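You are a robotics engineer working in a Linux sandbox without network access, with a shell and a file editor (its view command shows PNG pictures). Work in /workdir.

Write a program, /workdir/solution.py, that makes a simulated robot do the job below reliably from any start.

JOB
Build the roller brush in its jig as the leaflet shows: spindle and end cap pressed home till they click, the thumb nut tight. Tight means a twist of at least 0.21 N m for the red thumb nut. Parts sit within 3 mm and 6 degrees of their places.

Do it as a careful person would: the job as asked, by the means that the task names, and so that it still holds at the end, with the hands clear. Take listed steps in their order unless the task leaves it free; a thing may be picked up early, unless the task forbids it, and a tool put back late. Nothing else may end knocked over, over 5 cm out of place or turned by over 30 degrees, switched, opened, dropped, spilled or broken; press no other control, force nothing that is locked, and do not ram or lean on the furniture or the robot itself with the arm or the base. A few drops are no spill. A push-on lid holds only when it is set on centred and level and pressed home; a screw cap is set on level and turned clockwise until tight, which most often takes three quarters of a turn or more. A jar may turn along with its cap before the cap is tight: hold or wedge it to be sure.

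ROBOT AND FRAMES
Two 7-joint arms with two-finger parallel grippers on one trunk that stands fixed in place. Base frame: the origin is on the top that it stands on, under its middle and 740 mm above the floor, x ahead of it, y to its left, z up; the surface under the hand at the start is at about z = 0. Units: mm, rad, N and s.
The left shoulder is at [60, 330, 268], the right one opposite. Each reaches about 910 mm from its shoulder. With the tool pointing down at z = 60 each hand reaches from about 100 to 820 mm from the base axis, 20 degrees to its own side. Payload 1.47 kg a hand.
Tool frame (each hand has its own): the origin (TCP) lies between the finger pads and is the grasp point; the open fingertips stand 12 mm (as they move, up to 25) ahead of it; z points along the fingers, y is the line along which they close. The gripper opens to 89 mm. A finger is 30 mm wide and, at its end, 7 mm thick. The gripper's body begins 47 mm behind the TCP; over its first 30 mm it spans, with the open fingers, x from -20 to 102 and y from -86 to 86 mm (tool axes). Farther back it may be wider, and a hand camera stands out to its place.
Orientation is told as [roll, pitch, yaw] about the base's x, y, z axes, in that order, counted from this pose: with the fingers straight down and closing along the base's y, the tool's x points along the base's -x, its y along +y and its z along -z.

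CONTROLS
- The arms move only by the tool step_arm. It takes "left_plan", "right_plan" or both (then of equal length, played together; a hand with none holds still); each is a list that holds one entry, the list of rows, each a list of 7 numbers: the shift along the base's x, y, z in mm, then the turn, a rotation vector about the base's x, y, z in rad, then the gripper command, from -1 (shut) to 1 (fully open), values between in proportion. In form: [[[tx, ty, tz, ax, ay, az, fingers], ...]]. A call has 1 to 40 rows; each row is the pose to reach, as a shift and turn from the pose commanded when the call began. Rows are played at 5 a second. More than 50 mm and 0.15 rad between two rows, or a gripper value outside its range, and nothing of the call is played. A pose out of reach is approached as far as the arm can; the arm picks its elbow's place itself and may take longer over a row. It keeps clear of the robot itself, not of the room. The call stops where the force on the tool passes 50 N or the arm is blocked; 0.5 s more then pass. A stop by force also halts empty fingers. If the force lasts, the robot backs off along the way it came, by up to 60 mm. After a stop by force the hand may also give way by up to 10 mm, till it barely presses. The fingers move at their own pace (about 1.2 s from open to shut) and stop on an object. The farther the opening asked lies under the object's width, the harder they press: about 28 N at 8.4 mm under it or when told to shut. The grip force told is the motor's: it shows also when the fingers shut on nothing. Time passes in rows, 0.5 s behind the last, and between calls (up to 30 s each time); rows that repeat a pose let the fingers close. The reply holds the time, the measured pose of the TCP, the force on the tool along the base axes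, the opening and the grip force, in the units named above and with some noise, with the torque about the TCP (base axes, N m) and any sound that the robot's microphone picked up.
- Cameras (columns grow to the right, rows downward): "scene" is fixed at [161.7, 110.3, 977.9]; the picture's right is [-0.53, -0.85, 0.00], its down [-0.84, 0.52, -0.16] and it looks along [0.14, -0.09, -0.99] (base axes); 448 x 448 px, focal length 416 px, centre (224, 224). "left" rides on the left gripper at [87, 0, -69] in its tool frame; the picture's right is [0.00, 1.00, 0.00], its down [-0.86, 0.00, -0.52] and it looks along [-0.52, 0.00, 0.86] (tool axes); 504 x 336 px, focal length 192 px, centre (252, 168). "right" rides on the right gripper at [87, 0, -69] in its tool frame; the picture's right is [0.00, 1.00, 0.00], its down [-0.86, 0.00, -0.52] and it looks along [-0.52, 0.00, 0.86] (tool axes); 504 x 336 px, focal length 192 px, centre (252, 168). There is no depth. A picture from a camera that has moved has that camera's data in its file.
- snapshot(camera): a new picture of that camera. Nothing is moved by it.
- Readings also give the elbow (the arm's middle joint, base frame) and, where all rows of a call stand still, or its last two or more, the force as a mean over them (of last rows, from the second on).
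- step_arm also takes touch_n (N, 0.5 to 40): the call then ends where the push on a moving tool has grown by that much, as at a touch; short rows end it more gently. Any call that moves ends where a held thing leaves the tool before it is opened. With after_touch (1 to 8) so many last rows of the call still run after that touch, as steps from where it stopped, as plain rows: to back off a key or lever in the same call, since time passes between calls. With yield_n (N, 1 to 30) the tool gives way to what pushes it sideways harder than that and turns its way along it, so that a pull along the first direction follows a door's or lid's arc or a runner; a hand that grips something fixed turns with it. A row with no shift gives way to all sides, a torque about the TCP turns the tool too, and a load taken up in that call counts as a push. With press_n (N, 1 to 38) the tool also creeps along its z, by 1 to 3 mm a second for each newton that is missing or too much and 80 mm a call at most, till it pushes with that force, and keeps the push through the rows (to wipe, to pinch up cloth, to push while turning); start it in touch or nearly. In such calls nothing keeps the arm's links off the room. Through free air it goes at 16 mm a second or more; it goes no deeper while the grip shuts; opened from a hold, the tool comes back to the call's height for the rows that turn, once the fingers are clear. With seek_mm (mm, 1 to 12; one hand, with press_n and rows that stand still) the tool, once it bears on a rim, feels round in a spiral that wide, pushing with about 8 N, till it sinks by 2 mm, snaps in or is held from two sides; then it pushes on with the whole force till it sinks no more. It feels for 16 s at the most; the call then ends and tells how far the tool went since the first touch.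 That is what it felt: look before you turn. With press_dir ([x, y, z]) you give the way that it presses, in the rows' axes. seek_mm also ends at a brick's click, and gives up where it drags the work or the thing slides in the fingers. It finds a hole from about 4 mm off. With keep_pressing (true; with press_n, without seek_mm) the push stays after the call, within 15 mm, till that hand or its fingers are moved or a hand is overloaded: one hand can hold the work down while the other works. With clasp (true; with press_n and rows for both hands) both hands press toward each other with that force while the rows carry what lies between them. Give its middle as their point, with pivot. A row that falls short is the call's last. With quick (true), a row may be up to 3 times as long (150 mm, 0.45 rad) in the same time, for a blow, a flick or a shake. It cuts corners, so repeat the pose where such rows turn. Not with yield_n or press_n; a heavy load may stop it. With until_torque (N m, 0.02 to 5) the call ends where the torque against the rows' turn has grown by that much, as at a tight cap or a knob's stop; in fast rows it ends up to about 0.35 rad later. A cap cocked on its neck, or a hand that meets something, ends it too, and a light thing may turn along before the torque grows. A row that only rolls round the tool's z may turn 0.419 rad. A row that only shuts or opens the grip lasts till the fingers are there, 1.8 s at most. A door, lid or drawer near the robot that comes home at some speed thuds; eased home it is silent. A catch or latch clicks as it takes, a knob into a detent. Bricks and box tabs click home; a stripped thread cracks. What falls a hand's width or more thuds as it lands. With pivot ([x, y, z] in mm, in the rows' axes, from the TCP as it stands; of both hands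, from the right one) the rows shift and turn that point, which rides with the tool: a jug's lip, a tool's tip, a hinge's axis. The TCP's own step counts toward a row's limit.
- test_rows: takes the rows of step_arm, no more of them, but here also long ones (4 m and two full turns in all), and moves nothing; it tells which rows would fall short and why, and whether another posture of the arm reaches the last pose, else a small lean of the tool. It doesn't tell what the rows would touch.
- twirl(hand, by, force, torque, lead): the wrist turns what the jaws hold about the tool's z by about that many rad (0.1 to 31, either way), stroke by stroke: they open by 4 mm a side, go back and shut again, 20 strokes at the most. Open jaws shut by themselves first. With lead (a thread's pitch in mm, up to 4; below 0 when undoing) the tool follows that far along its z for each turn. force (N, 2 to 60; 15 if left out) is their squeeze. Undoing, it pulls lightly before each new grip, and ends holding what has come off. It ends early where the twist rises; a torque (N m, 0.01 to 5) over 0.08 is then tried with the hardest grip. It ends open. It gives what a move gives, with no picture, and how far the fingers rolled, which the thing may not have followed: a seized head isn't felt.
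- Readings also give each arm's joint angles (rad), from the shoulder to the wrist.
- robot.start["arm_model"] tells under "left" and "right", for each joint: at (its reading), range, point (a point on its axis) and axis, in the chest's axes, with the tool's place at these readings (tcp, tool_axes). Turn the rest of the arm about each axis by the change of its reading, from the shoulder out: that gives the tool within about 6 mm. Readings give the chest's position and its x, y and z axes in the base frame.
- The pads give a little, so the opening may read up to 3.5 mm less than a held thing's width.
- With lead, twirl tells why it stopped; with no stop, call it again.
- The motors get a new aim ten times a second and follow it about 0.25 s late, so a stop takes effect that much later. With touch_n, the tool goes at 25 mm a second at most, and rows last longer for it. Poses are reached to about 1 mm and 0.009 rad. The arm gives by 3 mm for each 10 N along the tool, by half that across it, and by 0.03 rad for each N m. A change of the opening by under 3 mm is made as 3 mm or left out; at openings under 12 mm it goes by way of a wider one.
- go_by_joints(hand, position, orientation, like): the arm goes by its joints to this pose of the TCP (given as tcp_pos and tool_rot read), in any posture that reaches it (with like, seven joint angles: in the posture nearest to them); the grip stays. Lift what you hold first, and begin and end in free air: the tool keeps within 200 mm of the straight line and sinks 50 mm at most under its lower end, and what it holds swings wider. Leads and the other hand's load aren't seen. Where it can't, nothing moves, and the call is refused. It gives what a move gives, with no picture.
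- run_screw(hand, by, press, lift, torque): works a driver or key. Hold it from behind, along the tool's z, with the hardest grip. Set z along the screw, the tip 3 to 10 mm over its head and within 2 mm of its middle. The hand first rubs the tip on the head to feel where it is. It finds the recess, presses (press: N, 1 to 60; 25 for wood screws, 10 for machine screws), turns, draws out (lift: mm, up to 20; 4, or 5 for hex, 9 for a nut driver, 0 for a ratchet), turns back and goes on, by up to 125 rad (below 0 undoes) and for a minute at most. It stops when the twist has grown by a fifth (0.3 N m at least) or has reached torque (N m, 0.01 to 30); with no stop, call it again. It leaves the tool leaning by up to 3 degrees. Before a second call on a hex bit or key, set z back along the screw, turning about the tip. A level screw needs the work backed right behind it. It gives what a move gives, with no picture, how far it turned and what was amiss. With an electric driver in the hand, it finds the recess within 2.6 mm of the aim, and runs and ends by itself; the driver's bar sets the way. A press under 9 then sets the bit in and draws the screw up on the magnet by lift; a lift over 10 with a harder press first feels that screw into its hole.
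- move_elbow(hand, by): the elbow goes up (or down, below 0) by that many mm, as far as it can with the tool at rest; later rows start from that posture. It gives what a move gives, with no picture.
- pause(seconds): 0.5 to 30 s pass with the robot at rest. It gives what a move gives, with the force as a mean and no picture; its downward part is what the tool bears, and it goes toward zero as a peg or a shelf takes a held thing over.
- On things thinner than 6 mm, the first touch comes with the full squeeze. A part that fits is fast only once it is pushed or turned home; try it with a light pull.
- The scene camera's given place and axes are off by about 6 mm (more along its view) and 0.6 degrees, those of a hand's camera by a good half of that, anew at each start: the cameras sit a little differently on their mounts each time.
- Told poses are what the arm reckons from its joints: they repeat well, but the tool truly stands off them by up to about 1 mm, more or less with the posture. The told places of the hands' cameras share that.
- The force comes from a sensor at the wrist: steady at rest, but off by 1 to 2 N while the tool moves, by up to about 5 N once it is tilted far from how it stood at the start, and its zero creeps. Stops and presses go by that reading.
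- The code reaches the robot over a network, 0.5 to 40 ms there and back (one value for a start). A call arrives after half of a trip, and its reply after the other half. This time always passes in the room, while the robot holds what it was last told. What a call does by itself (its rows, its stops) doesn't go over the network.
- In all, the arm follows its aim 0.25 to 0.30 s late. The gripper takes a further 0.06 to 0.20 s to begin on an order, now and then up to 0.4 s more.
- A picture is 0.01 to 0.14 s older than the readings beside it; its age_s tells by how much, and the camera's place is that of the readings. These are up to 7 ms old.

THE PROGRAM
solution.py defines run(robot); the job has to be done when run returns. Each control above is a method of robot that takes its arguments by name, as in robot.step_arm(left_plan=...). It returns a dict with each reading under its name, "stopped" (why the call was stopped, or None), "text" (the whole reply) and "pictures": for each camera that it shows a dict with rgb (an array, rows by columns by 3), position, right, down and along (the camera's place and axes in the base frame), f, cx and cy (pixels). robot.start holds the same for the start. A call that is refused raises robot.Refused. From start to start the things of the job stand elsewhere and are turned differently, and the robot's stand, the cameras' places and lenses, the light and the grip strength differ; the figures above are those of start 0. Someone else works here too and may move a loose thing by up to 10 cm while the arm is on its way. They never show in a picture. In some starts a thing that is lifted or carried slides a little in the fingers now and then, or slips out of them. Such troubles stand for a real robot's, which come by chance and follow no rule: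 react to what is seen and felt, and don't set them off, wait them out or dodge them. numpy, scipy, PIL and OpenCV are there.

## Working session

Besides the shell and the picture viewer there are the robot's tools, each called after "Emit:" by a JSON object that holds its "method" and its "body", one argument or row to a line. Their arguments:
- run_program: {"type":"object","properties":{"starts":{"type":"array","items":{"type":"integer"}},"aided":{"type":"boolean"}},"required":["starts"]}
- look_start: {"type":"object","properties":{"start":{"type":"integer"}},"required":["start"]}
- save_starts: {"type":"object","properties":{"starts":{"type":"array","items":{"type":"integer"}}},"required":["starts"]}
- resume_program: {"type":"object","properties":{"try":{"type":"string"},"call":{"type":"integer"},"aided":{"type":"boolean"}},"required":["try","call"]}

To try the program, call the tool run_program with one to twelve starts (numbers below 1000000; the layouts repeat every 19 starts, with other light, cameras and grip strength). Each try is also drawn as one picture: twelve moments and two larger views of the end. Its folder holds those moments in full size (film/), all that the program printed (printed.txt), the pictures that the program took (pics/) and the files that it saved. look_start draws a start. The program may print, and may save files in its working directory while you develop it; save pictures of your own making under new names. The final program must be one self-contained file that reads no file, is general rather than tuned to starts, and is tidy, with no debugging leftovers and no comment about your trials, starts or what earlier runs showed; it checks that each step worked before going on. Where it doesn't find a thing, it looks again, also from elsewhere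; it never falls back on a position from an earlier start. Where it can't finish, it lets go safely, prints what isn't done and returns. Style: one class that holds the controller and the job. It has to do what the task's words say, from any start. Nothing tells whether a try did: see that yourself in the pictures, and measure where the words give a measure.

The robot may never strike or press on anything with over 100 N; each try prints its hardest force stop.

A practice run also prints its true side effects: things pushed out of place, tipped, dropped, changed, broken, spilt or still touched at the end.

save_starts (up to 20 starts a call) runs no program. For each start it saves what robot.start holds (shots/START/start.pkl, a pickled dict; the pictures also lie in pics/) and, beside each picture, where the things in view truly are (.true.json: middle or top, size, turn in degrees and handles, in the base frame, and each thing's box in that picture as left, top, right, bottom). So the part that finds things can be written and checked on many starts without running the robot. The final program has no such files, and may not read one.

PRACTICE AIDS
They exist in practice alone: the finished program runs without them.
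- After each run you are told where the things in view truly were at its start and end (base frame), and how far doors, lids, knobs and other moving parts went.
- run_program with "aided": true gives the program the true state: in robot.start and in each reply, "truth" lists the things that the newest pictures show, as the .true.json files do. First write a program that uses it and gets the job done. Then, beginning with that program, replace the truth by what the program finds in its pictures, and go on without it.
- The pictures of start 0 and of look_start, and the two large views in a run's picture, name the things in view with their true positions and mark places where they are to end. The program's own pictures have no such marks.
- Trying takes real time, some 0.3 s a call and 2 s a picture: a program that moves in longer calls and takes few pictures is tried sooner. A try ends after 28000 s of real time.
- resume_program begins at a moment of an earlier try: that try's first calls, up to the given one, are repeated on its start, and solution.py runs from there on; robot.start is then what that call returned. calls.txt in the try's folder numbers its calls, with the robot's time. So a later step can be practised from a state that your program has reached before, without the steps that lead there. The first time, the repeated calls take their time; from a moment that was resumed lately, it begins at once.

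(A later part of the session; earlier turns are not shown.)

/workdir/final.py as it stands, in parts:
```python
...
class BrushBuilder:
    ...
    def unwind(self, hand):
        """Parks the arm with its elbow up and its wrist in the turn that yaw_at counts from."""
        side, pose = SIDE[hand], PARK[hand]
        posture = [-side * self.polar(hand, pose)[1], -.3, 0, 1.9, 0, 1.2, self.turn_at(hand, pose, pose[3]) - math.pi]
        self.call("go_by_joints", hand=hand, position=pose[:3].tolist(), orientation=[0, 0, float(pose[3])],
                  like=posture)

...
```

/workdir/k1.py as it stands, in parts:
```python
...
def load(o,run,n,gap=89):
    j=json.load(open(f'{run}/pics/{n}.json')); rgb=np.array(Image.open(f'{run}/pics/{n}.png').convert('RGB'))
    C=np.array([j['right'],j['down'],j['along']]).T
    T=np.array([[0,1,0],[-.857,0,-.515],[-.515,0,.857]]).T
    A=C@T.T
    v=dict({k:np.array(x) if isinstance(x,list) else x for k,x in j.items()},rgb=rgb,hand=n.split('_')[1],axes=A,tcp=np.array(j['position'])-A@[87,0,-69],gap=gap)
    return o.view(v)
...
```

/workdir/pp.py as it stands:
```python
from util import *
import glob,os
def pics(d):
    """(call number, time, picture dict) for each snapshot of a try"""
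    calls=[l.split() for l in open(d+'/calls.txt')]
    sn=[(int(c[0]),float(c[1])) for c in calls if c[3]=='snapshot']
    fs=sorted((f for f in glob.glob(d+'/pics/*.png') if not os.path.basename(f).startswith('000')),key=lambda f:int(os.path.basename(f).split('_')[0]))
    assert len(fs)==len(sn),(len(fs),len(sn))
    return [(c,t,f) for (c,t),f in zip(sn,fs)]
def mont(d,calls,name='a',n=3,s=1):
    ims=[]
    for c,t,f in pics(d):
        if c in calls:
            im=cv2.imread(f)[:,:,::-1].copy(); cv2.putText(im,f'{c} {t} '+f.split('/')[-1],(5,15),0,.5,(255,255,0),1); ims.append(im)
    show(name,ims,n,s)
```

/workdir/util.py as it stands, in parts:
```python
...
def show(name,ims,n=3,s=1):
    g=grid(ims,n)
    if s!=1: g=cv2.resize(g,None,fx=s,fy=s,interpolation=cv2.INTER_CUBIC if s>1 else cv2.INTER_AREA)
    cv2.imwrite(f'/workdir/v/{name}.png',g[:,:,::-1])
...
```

Emit:
{"method": "run_program", "body": {
  "starts": [220,221,222,223,224,225,226,227,228,229]
}}

```text
start 220: the program ran to its end; ended at 1176 s after 547 calls; force stops 0; side effects: none; picture: runs/070_start220/film.png
truly, at the start (base frame, mm): guard disc middle [400.0, 60.0, 4.0], turned 79.0 degrees; green bristle ring middle [324.0, 281.0, 10.0], turned 65.0 degrees; brush spacer middle [69.0, -241.0, 5.0], turned -147.0 degrees; blue bristle ring middle [23.0, 183.0, 10.0], turned 2.0 degrees; brush spacer middle [261.0, -142.0, 5.0], turned -36.0 degrees; orange fin ring middle [327.0, 423.0, 10.0], turned -7.0 degrees; brush spacer middle [434.0, -236.0, 5.0], turned -82.0 degrees; blue bristle ring middle [218.0, 109.0, 10.0], turned 123.0 degrees; brush spacer middle [116.0, 60.0, 5.0], turned -26.0 degrees; green bristle ring middle [359.0, 173.0,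 10.0], turned 173.0 degrees; guard disc middle [327.0, -63.0, 4.0], turned -24.0 degrees; ball bearing middle [420.0, -105.0, 40.0], turned -90.0 degrees; brush spindle middle [420.0, -165.0, 112.0], turned -90.0 degrees; red thumb nut middle [206.0, -169.0, 6.0], turned -149.0 degrees; black end cap middle [321.0, -189.0, 10.0], turned -84.0 degrees; dip tube middle [415.0, -300.0, 71.0], turned -90.0 degrees
truly, at the end (base frame, mm): green bristle ring middle [310.0, 60.0, 173.0], turned 89.0 degrees; blue bristle ring middle [310.0, 60.0, 143.0], turned 89.0 degrees; orange fin ring middle [310.0, 60.0, 113.0], turned -30.0 degrees; blue bristle ring middle [310.0, 60.0, 83.0], turned 150.0 degrees; green bristle ring middle [310.0, 60.0, 53.0], turned 149.0 degrees; guard disc middle [310.0, 60.0, 187.0], turned -25.0 degrees; ball bearing middle [310.0, 60.0, 206.0], turned -88.0 degrees; brush spindle middle [310.0, 60.0, 114.0], turned -90.0 degrees; red thumb nut middle [310.0, 60.0, 197.0], turned 169.0 degrees; black end cap middle [310.0, 60.0, 215.0], turned -83.0 degrees; green bottle middle [370.0, -390.0, 61.0], turned -90.0 degrees; blue bottle middle [290.0, -390.0, 61.0], turned -90.0 degrees; dip tube middle [358.0, -300.0, 71.0], turned -90.0 degrees; dip tube middle [415.0, -300.0, 71.0], turned -90.0 degrees; yellow bottle middle [450.0, -390.0, 61.0], turned -90.0 degrees; dip tube middle [472.0, -300.0, 71.0], turned -90.0 degrees
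Setback: the left hand didn't get down to the orange.
The brush is built.

start 221: the program ran to its end; ended at 1018 s after 472 calls; force stops 0; side effects: none; picture: runs/070_start221/film.png
truly, at the start (base frame, mm): guard disc middle [520.0, 240.0, 4.0], turned -173.0 degrees; green bristle ring middle [442.0, 132.0, 10.0], turned -48.0 degrees; brush spacer middle [288.0, -205.0, 5.0], turned -36.0 degrees; blue bristle ring middle [296.0, 56.0, 10.0], turned 4.0 degrees; orange fin ring middle [246.0, 195.0, 10.0], turned 170.0 degrees; brush spacer middle [163.0, -17.0, 5.0], turned -148.0 degrees; blue bristle ring middle [251.0, -38.0, 10.0], turned 105.0 degrees; brush spacer middle [347.0, -232.0, 5.0], turned -65.0 degrees; green bristle ring middle [479.0, -65.0, 10.0], turned -1.0 degrees; guard disc middle [470.0, 33.0, 4.0], turned 59.0 degrees; ball bearing middle [470.0, -155.0, 40.0], turned -90.0 degrees; brush spindle middle [470.0, -215.0, 112.0], turned -90.0 degrees; red thumb nut middle [195.0, -194.0, 6.0], turned 26.0 degrees; black end cap middle [187.0, 52.0, 10.0], turned 99.0 degrees; spindle block middle [470.0, -190.0, 21.0], turned -90.0 degrees; dip tube middle [465.0, -350.0, 71.0], turned -90.0 degrees
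truly, at the end (base frame, mm): guard disc middle [360.0, 11.0, 187.0], turned -175.0 degrees; green bristle ring middle [360.0, 10.0, 173.0], turned -30.0 degrees; brush spacer middle [360.0, 10.0, 98.0], turned -43.0 degrees; blue bristle ring middle [360.0, 10.0, 83.0], turned 30.0 degrees; brush spacer middle [360.0, 10.0, 158.0], turned -141.0 degrees; orange fin ring middle [360.0, 10.0, 113.0], turned 149.0 degrees; brush spacer middle [360.0, 10.0, 68.0], turned -179.0 degrees; blue bristle ring middle [360.0, 10.0, 143.0], turned 89.0 degrees; brush spacer middle [360.0, 10.0, 128.0], turned -59.0 degrees; green bristle ring middle [360.0, 10.0, 53.0], turned -31.0 degrees; guard disc middle [360.0, 10.0, 39.0], turned 60.0 degrees; ball bearing middle [360.0, 10.0, 206.0], turned -105.0 degrees; brush spindle middle [360.0, 10.0, 114.0], turned -90.0 degrees; red thumb nut middle [360.0, 10.0, 197.0], turned -11.0 degrees; black end cap middle [360.0, 10.0, 215.0], turned 100.0 degrees; dip tube middle [408.0, -350.0, 71.0], turned -90.0 degrees
The brush is built.

start 222: the program ran to its end; ended at 1555 s after 883 calls; force stops 0; side effects: rb nut on the floor; picture: runs/070_start222/film.png
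truly, at the start (base frame, mm): guard disc middle [442.0, 136.0, 4.0], turned -135.0 degrees; brush spacer middle [425.0, -233.0, 5.0], turned 87.0 degrees; blue bristle ring middle [306.0, 145.0, 10.0], turned 8.0 degrees; brush spacer middle [233.0, -30.0, 5.0], turned -4.0 degrees; orange fin ring middle [351.0, 51.0, 10.0], turned 146.0 degrees; brush spacer middle [480.0, 5.0, 5.0], turned 84.0 degrees; green bristle ring middle [272.0, 300.0, 10.0], turned -51.0 degrees; guard disc middle [316.0, -146.0, 4.0], turned 158.0 degrees; ball bearing middle [409.0, -77.0, 40.0], turned -70.0 degrees; brush spindle middle [429.0, -133.0, 112.0], turned -70.0 degrees; black end cap middle [443.0, -322.0, 10.0], turned 109.0 degrees; spindle block middle [421.0, -110.0, 21.0], turned -70.0 degrees; roller brush leaflet middle [620.0, -37.0, 133.0], turned -90.0 degrees; dip tube middle [415.0, -400.0, 71.0], turned -90.0 degrees; dip tube middle [358.0, -400.0, 71.0], turned -90.0 degrees; dip tube middle [472.0, -400.0, 71.0], turned -90.0 degrees
truly, at the end (base frame, mm): guard disc middle [310.0, -40.0, 186.0], turned -135.0 degrees; green bristle ring middle [310.0, -40.0, 53.0], turned -151.0 degrees; brush spacer middle [310.0, -40.0, 127.0], turned 82.0 degrees; blue bristle ring middle [310.0, -40.0, 83.0], turned 29.0 degrees; brush spacer middle [310.0, -39.0, 68.0], turned -1.0 degrees; orange fin ring middle [310.0, -40.0, 113.0], turned 149.0 degrees; brush spacer middle [310.0, -40.0, 98.0], turned 65.0 degrees; blue bristle ring middle [310.0, -40.0, 142.0], turned 29.0 degrees; brush spacer middle [310.0, -39.0, 157.0], turned 99.0 degrees; green bristle ring middle [310.0, -39.0, 172.0], turned -31.0 degrees; guard disc middle [310.0, -40.0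, 39.0], turned 153.0 degrees; ball bearing middle [409.0, -77.0, 40.0], turned -70.0 degrees; brush spindle middle [310.0, -40.0, 114.0], turned -91.0 degrees; black end cap middle [443.0, -322.0, 10.0], turned 109.0 degrees; dip tube middle [358.0, -400.0, 71.0], turned -90.0 degrees; dip tube middle [415.0, -400.0, 71.0], turned -90.0 degrees
Setback: the fingers didn't close on the disc.
Setback: the nut slipped out of the fingers.
Setback: no nut is to be seen.
Setback: no nut is to be seen.
Setback: no nut is to be seen.
Setback: no nut is to be seen.
Setback: no nut is to be seen.
Not done. Still to be fitted: nut, bearing, cap.

start 223: the program ran to its end; ended at 1090 s after 493 calls; force stops 0; side effects: none; picture: runs/070_start223/film.png
truly, at the start (base frame, mm): guard disc middle [143.0, 619.0, 4.0], turned -66.0 degrees; green bristle ring middle [173.0, 439.0, 10.0], turned -109.0 degrees; brush spacer middle [135.0, 143.0, 5.0], turned -64.0 degrees; blue bristle ring middle [385.0, 421.0, 10.0], turned 134.0 degrees; brush spacer middle [476.0, 275.0, 5.0], turned 102.0 degrees; orange fin ring middle [269.0, 496.0, 10.0], turned 81.0 degrees; brush spacer middle [231.0, 206.0, 5.0], turned 20.0 degrees; blue bristle ring middle [481.0, 382.0, 10.0], turned -69.0 degrees; brush spacer middle [493.0, 211.0, 5.0], turned 106.0 degrees; green bristle ring middle [551.0, 604.0, 10.0], turned -111.0 degrees; guard disc middle [429.0, 577.0, 4.0], turned 109.0 degrees; ball bearing middle [361.0, 109.0, 40.0], turned -103.0 degrees; brush spindle middle [348.0, 50.0, 112.0], turned -103.0 degrees; red thumb nut middle [182.0, 212.0, 6.0], turned -2.0 degrees; black end cap middle [261.0, 342.0, 10.0], turned 24.0 degrees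; dip tube middle [408.0, -50.0, 71.0], turned -90.0 degrees
truly, at the end (base frame, mm): guard disc middle [360.0, 310.0, 187.0], turned -67.0 degrees; green bristle ring middle [360.0, 310.0, 53.0], turned -91.0 degrees; brush spacer middle [360.0, 310.0, 158.0], turned -10.0 degrees; blue bristle ring middle [360.0, 310.0, 83.0], turned 150.0 degrees; orange fin ring middle [360.0, 310.0, 113.0], turned 89.0 degrees; blue bristle ring middle [360.0, 310.0, 143.0], turned -151.0 degrees; brush spacer middle [360.0, 310.0, 98.0], turned 127.0 degrees; green bristle ring middle [360.0, 310.0, 173.0], turned -91.0 degrees; guard disc middle [360.0, 310.0, 39.0], turned 118.0 degrees; red thumb nut middle [360.0, 310.0, 197.0], turned 5.0 degrees; black end cap middle [360.0, 310.0, 215.0], turned 23.0 degrees; peg board middle [410.0, -595.0, 26.0], turned -90.0 degrees; roller brush leaflet middle [652.0, 318.0, 133.0], turned -93.0 degrees; sprayer leaflet middle [669.0, -350.0, 133.0], turned -90.0 degrees
The brush is built.

start 224: the program ran to its end; ended at 995 s after 459 calls; force stops 0; side effects: none; picture: runs/070_start224/film.png
truly, at the start (base frame, mm): guard disc middle [430.0, 85.0, 4.0], turned 54.0 degrees; green bristle ring middle [367.0, -92.0, 10.0], turned 35.0 degrees; brush spacer middle [468.0, -74.0, 5.0], turned 97.0 degrees; blue bristle ring middle [188.0, 165.0, 10.0], turned -107.0 degrees; brush spacer middle [367.0, -264.0, 5.0], turned 44.0 degrees; orange fin ring middle [368.0, 262.0, 10.0], turned 5.0 degrees; brush spacer middle [320.0, -184.0, 5.0], turned 112.0 degrees; blue bristle ring middle [285.0, 116.0, 10.0], turned -92.0 degrees; brush spacer middle [205.0, -207.0, 5.0], turned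 -164.0 degrees; green bristle ring middle [502.0, 278.0, 10.0], turned -44.0 degrees; guard disc middle [490.0, 2.0, 4.0], turned 83.0 degrees; ball bearing middle [445.0, -200.0, 40.0], turned -80.0 degrees; brush spindle middle [456.0, -259.0, 112.0], turned -80.0 degrees; red thumb nut middle [167.0, -96.0, 6.0], turned 73.0 degrees; black end cap middle [166.0, -4.0, 10.0], turned 4.0 degrees; dip tube middle [465.0, -350.0, 71.0], turned -90.0 degrees
truly, at the end (base frame, mm): guard disc middle [360.0, 10.0, 39.0], turned 60.0 degrees; green bristle ring middle [360.0, 10.0, 53.0], turned 30.0 degrees; blue bristle ring middle [360.0, 10.0, 143.0], turned -90.0 degrees; orange fin ring middle [360.0, 10.0, 113.0], turned 30.0 degrees; blue bristle ring middle [360.0, 10.0, 83.0], turned -90.0 degrees; green bristle ring middle [360.0, 10.0, 173.0], turned -30.0 degrees; guard disc middle [360.0, 10.0, 187.0], turned 84.0 degrees; ball bearing middle [360.0, 10.0, 206.0], turned -79.0 degrees; brush spindle middle [360.0, 10.0, 114.0], turned -90.0 degrees; red thumb nut middle [360.0, 10.0, 197.0], turned 55.0 degrees; black end cap middle [360.0, 10.0, 215.0], turned -49.0 degrees; dip tube middle [408.0, -350.0, 71.0], turned -90.0 degrees; blue bottle middle [340.0, -440.0, 61.0], turned -90.0 degrees; green bottle middle [420.0, -440.0, 61.0], turned -90.0 degrees; dip tube middle [465.0, -350.0, 71.0], turned -90.0 degrees; small red funnel middle [255.0, -405.0, 34.0], turned -90.0 degrees
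The brush is built.

start 225: the program ran to its end; ended at 950 s after 434 calls; force stops 0; side effects: none; picture: runs/070_start225/film.png
truly, at the start (base frame, mm): guard disc middle [484.0, 405.0, 4.0], turned -23.0 degrees; green bristle ring middle [280.0, 404.0, 10.0], turned 56.0 degrees; brush spacer middle [203.0, 363.0, 5.0], turned 52.0 degrees; blue bristle ring middle [520.0, 483.0, 10.0], turned -90.0 degrees; brush spacer middle [303.0, 312.0, 5.0], turned -108.0 degrees; orange fin ring middle [448.0, 314.0, 10.0], turned -165.0 degrees; brush spacer middle [284.0, 108.0, 5.0], turned 32.0 degrees; blue bristle ring middle [275.0, 241.0, 10.0], turned -103.0 degrees; brush spacer middle [258.0, 16.0, 5.0], turned -170.0 degrees; green bristle ring middle [465.0, 141.0, 10.0], turned -75.0 degrees; guard disc middle [368.0, 43.0, 4.0], turned 63.0 degrees; ball bearing middle [483.0, -50.0, 40.0], turned -106.0 degrees; brush spindle middle [466.0, -108.0, 112.0], turned -106.0 degrees; red thumb nut middle [184.0, -40.0, 6.0], turned -55.0 degrees; black end cap middle [368.0, -39.0, 10.0], turned 86.0 degrees; roller brush leaflet middle [657.0, 100.0, 133.0], turned -89.0 degrees
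truly, at the end (base frame, mm): guard disc middle [360.0, 160.0, 187.0], turned -25.0 degrees; green bristle ring middle [360.0, 160.0, 173.0], turned 29.0 degrees; brush spacer middle [360.0, 160.0, 158.0], turned 68.0 degrees; blue bristle ring middle [360.0, 160.0, 143.0], turned -91.0 degrees; brush spacer middle [360.0, 161.0, 98.0], turned -116.0 degrees; orange fin ring middle [360.0, 160.0, 113.0], turned -150.0 degrees; brush spacer middle [360.0, 160.0, 68.0], turned 43.0 degrees; blue bristle ring middle [360.0, 160.0, 83.0], turned -89.0 degrees; brush spacer middle [360.0, 160.0, 128.0], turned -158.0 degrees; green bristle ring middle [360.0, 160.0, 53.0], turned -90.0 degrees; guard disc middle [360.0, 160.0, 39.0], turned 60.0 degrees; brush spindle middle [360.0, 160.0, 114.0], turned -90.0 degrees; red thumb nut middle [360.0, 160.0, 197.0], turned -102.0 degrees; black end cap middle [360.0, 160.0, 215.0], turned 86.0 degrees; blue neck ring middle [255.0, -404.0, 5.0], turned -90.0 degrees; blue bottle middle [340.0, -290.0, 61.0], turned -90.0 degrees
The brush is built.

start 226: the program ran to its end; ended at 1007 s after 467 calls; force stops 0; side effects: none; picture: runs/070_start226/film.png
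truly, at the start (base frame, mm): guard disc middle [340.0, 302.0, 4.0], turned 46.0 degrees; green bristle ring middle [143.0, 68.0, 10.0], turned -52.0 degrees; brush spacer middle [460.0, 23.0, 5.0], turned -158.0 degrees; blue bristle ring middle [51.0, 143.0, 10.0], turned -124.0 degrees; brush spacer middle [270.0, -285.0, 5.0], turned -155.0 degrees; orange fin ring middle [431.0, 158.0, 10.0], turned -113.0 degrees; brush spacer middle [346.0, -280.0, 5.0], turned 47.0 degrees; blue bristle ring middle [234.0, -149.0, 10.0], turned 91.0 degrees; brush spacer middle [246.0, -59.0, 5.0], turned 8.0 degrees; green bristle ring middle [262.0, 126.0, 10.0], turned -138.0 degrees; guard disc middle [133.0, -86.0, 4.0], turned -114.0 degrees; ball bearing middle [453.0, -139.0, 40.0], turned -87.0 degrees; brush spindle middle [456.0, -199.0, 112.0], turned -87.0 degrees; red thumb nut middle [328.0, 57.0, 6.0], turned -3.0 degrees; black end cap middle [157.0, -188.0, 10.0], turned -34.0 degrees; spindle block middle [455.0, -174.0, 21.0], turned -87.0 degrees
truly, at the end (base frame, mm): guard disc middle [310.0, -40.0, 187.0], turned 46.0 degrees; green bristle ring middle [310.0, -40.0, 173.0], turned -30.0 degrees; blue bristle ring middle [310.0, -40.0, 143.0], turned -150.0 degrees; orange fin ring middle [310.0, -40.0, 113.0], turned -90.0 degrees; blue bristle ring middle [310.0, -40.0, 83.0], turned 90.0 degrees; green bristle ring middle [310.0, -40.0, 53.0], turned -150.0 degrees; guard disc middle [310.0, -40.0, 39.0], turned -117.0 degrees; red thumb nut middle [310.0, -40.0, 197.0], turned -63.0 degrees; black end cap middle [310.0, -40.0, 215.0], turned -30.0 degrees; dip tube middle [358.0, -400.0, 71.0], turned -90.0 degrees; dip tube middle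 [415.0, -400.0, 71.0], turned -90.0 degrees; blue bottle middle [290.0, -490.0, 61.0], turned -90.0 degrees; green bottle middle [370.0, -490.0, 61.0], turned -90.0 degrees; dip tube middle [472.0, -400.0, 71.0], turned -90.0 degrees; tube stand middle [415.0, -400.0, 61.0], turned -90.0 degrees; yellow bottle middle [450.0, -490.0, 61.0], turned -90.0 degrees
The brush is built.

start 227: the program ran to its end; ended at 1090 s after 506 calls; force stops 0; side effects: none; picture: runs/070_start227/film.png
truly, at the start (base frame, mm): guard disc middle [281.0, 257.0, 4.0], turned 5.0 degrees; green bristle ring middle [142.0, 238.0, 10.0], turned 172.0 degrees; brush spacer middle [231.0, 99.0, 5.0], turned 111.0 degrees; blue bristle ring middle [282.0, 475.0, 10.0], turned -100.0 degrees; brush spacer middle [143.0, 171.0, 5.0], turned -9.0 degrees; orange fin ring middle [414.0, 188.0, 10.0], turned -77.0 degrees; brush spacer middle [436.0, -24.0, 5.0], turned 50.0 degrees; blue bristle ring middle [539.0, 387.0, 10.0], turned 151.0 degrees; brush spacer middle [186.0, -132.0, 5.0], turned 52.0 degrees; green bristle ring middle [451.0, 286.0, 10.0], turned -125.0 degrees; guard disc middle [202.0, 13.0, 4.0], turned 118.0 degrees; ball bearing middle [354.0, -108.0, 40.0], turned -91.0 degrees; brush spindle middle [353.0, -168.0, 112.0], turned -91.0 degrees; red thumb nut middle [405.0, 65.0, 6.0], turned -2.0 degrees; black end cap middle [233.0, 166.0, 10.0], turned 93.0 degrees; roller brush leaflet middle [619.0, 110.0, 133.0], turned -90.0 degrees
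truly, at the end (base frame, mm): guard disc middle [310.0, 110.0, 187.0], turned 4.0 degrees; green bristle ring middle [310.0, 110.0, 53.0], turned -150.0 degrees; brush spacer middle [310.0, 110.0, 68.0], turned 110.0 degrees; blue bristle ring middle [310.0, 110.0, 143.0], turned -90.0 degrees; brush spacer middle [310.0, 110.0, 98.0], turned -4.0 degrees; orange fin ring middle [310.0, 110.0, 113.0], turned -90.0 degrees; brush spacer middle [310.0, 110.0, 128.0], turned 49.0 degrees; blue bristle ring middle [310.0, 110.0, 83.0], turned 90.0 degrees; brush spacer middle [310.0, 110.0, 158.0], turned 75.0 degrees; green bristle ring middle [310.0, 110.0, 173.0], turned -90.0 degrees; guard disc middle [310.0, 110.0, 39.0], turned 126.0 degrees; ball bearing middle [310.0, 110.0, 206.0], turned -90.0 degrees; brush spindle middle [310.0, 110.0, 114.0], turned -90.0 degrees; red thumb nut middle [310.0, 110.0, 197.0], turned -47.0 degrees; black end cap middle [310.0, 110.0, 215.0], turned 93.0 degrees; blue bottle middle [290.0, -340.0, 61.0], turned -90.0 degrees
Setback: the fingers didn't close on the green.
The brush is built.

start 228: the program ran to its end; ended at 1184 s after 545 calls; force stops 0; side effects: none; picture: runs/070_start228/film.png
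truly, at the start (base frame, mm): guard disc middle [509.0, 32.0, 4.0], turned -91.0 degrees; green bristle ring middle [210.0, -161.0, 10.0], turned 121.0 degrees; brush spacer middle [122.0, 50.0, 5.0], turned 31.0 degrees; blue bristle ring middle [432.0, -9.0, 10.0], turned 158.0 degrees; brush spacer middle [226.0, -298.0, 5.0], turned 105.0 degrees; orange fin ring middle [118.0, 208.0, 10.0], turned -170.0 degrees; brush spacer middle [267.0, 118.0, 5.0], turned -105.0 degrees; blue bristle ring middle [427.0, 127.0, 10.0], turned 174.0 degrees; brush spacer middle [510.0, -108.0, 5.0], turned -174.0 degrees; green bristle ring middle [320.0, 286.0, 10.0], turned 32.0 degrees; guard disc middle [274.0, 17.0, 4.0], turned 4.0 degrees; ball bearing middle [381.0, -149.0, 40.0], turned -103.0 degrees; brush spindle middle [367.0, -207.0, 112.0], turned -103.0 degrees; red thumb nut middle [270.0, -84.0, 6.0], turned 127.0 degrees; black end cap middle [131.0, -209.0, 10.0], turned 52.0 degrees; dip tube middle [408.0, -350.0, 71.0], turned -90.0 degrees
truly, at the end (base frame, mm): guard disc middle [360.0, 10.0, 187.0], turned -110.0 degrees; green bristle ring middle [360.0, 10.0, 53.0], turned 149.0 degrees; brush spacer middle [360.0, 10.0, 128.0], turned 62.0 degrees; blue bristle ring middle [360.0, 10.0, 83.0], turned 150.0 degrees; brush spacer middle [360.0, 10.0, 158.0], turned 179.0 degrees; orange fin ring middle [360.0, 10.0, 113.0], turned -150.0 degrees; brush spacer middle [360.0, 10.0, 68.0], turned -115.0 degrees; blue bristle ring middle [360.0, 10.0, 143.0], turned 149.0 degrees; brush spacer middle [360.0, 10.0, 98.0], turned -124.0 degrees; green bristle ring middle [360.0, 10.0, 173.0], turned 29.0 degrees; guard disc middle [360.0,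 10.0, 39.0], turned 6.0 degrees; red thumb nut middle [360.0, 10.0, 197.0], turned 71.0 degrees; black end cap middle [360.0, 10.0, 215.0], turned 42.0 degrees; dip tube middle [408.0, -350.0, 71.0], turned -90.0 degrees; blue bottle middle [340.0, -440.0, 61.0], turned -90.0 degrees; green bottle middle [420.0, -440.0, 61.0], turned -90.0 degrees
The brush is built.

start 229: the program ran to its end; ended at 1056 s after 479 calls; force stops 0; side effects: none; picture: runs/070_start229/film.png
truly, at the start (base frame, mm): guard disc middle [269.0, 216.0, 4.0], turned 66.0 degrees; green bristle ring middle [37.0, 203.0, 10.0], turned -142.0 degrees; brush spacer middle [445.0, -161.0, 5.0], turned 17.0 degrees; blue bristle ring middle [184.0, 312.0, 10.0], turned -96.0 degrees; brush spacer middle [155.0, 224.0, 5.0], turned 139.0 degrees; orange fin ring middle [396.0, 195.0, 10.0], turned -1.0 degrees; brush spacer middle [233.0, 36.0, 5.0], turned -124.0 degrees; blue bristle ring middle [391.0, 401.0, 10.0], turned 94.0 degrees; brush spacer middle [264.0, -81.0, 5.0], turned -117.0 degrees; green bristle ring middle [303.0, 372.0, 10.0], turned -11.0 degrees; guard disc middle [416.0, 54.0, 4.0], turned 47.0 degrees; ball bearing middle [353.0, -33.0, 40.0], turned -92.0 degrees; brush spindle middle [350.0, -93.0, 112.0], turned -92.0 degrees; red thumb nut middle [99.0, 112.0, 6.0], turned 10.0 degrees; black end cap middle [205.0, -51.0, 10.0], turned 79.0 degrees; roller brush leaflet middle [600.0, 32.0, 133.0], turned -93.0 degrees
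truly, at the end (base frame, mm): guard disc middle [310.0, 110.0, 39.0], turned 55.0 degrees; green bristle ring middle [310.0, 110.0, 173.0], turned -30.0 degrees; blue bristle ring middle [310.0, 110.0, 83.0], turned -90.0 degrees; orange fin ring middle [310.0, 110.0, 113.0], turned -30.0 degrees; blue bristle ring middle [310.0, 110.0, 143.0], turned 90.0 degrees; green bristle ring middle [310.0, 110.0, 53.0], turned -30.0 degrees; guard disc middle [310.0, 110.0, 187.0], turned 40.0 degrees; red thumb nut middle [310.0, 110.0, 197.0], turned -21.0 degrees; black end cap middle [310.0, 110.0, 215.0], turned 68.0 degrees; blue bottle middle [290.0, -340.0, 61.0], turned -90.0 degrees; green bottle middle [370.0, -340.0, 61.0], turned -90.0 degrees; dip tube middle [358.0, -250.0, 71.0], turned -90.0 degrees; yellow bottle middle [450.0, -340.0, 61.0], turned -90.0 degrees; blue neck ring middle [205.0, -454.0, 5.0], turned -90.0 degrees; dip tube middle [472.0, -250.0, 71.0], turned -90.0 degrees; yellow neck ring middle [205.0, -386.0, 5.0], turned -90.0 degrees
The brush is built.
```

```bash
cd /workdir && python3 - <<'EOF'
from pp import *
import json
d='runs/070_start222'
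calls=[l.split() for l in open(d+'/calls.txt')]
gj=[int(c[0]) for c in calls if c[3]=='go_by_joints']; print(gj)
k=gj[3]
for c in calls[k-24:k]: print(' '.join(c),end=' | ')
P=pics(d)
before=[p for p in P if p[0]<k][-2:]; after=[p for p in P if p[0]>k][:8]
ims=[]
for c,t,f in before+after[:1]+after[3:4]+after[4:5]+after[7:8]:
    j=json.load(open(f[:-4]+'.json')); print(c,t,f,np.round(j['position']) if 'position' in j else j)
    im=cv2.imread(f)[:,:,::-1].copy(); cv2.putText(im,f'{c} {t} '+f.split('/')[-1],(5,15),0,.5,(255,255,0),1); ims.append(im)
show('a',ims,3,.9)
EOF
```

```text
[3, 4, 114, 452, 540, 625, 711, 797, 883]
429 785.1 s test_rows | 430 786.3 s step_arm | 431 789.4 s step_arm | 432 797.8 s step_arm | 433 798.7 s step_arm | 434 801.0 s step_arm | 435 802.2 s step_arm | 436 803.4 s step_arm | 437 803.8 s test_rows | 438 810.3 s step_arm | 439 812.2 s move_elbow | 440 819.8 s step_arm | 441 819.9 s snapshot | 442 820.9 s step_arm | 443 822.6 s step_arm | 444 824.0 s step_arm | 445 827.1 s step_arm | 446 828.3 s step_arm | 447 828.3 s test_rows | 448 829.1 s step_arm | 449 829.1 s test_rows | 450 832.4 s step_arm | 451 833.5 s move_elbow | 452 834.6 s go_by_joints | 425 780.1 runs/070_start222/pics/474_right.png [ 203. -286.  204.]
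441 819.9 runs/070_start222/pics/491_right.png [ 266. -225.  188.]
454 837.9 runs/070_start222/pics/504_right.png [277.  40. 359.]
462 847.9 runs/070_start222/pics/513_left.png [429. 123. 436.]
464 849.9 runs/070_start222/pics/515_left.png [247. 116. 441.]
472 860.9 runs/070_start222/pics/523_right.png [ 418. -115.  436.]
```

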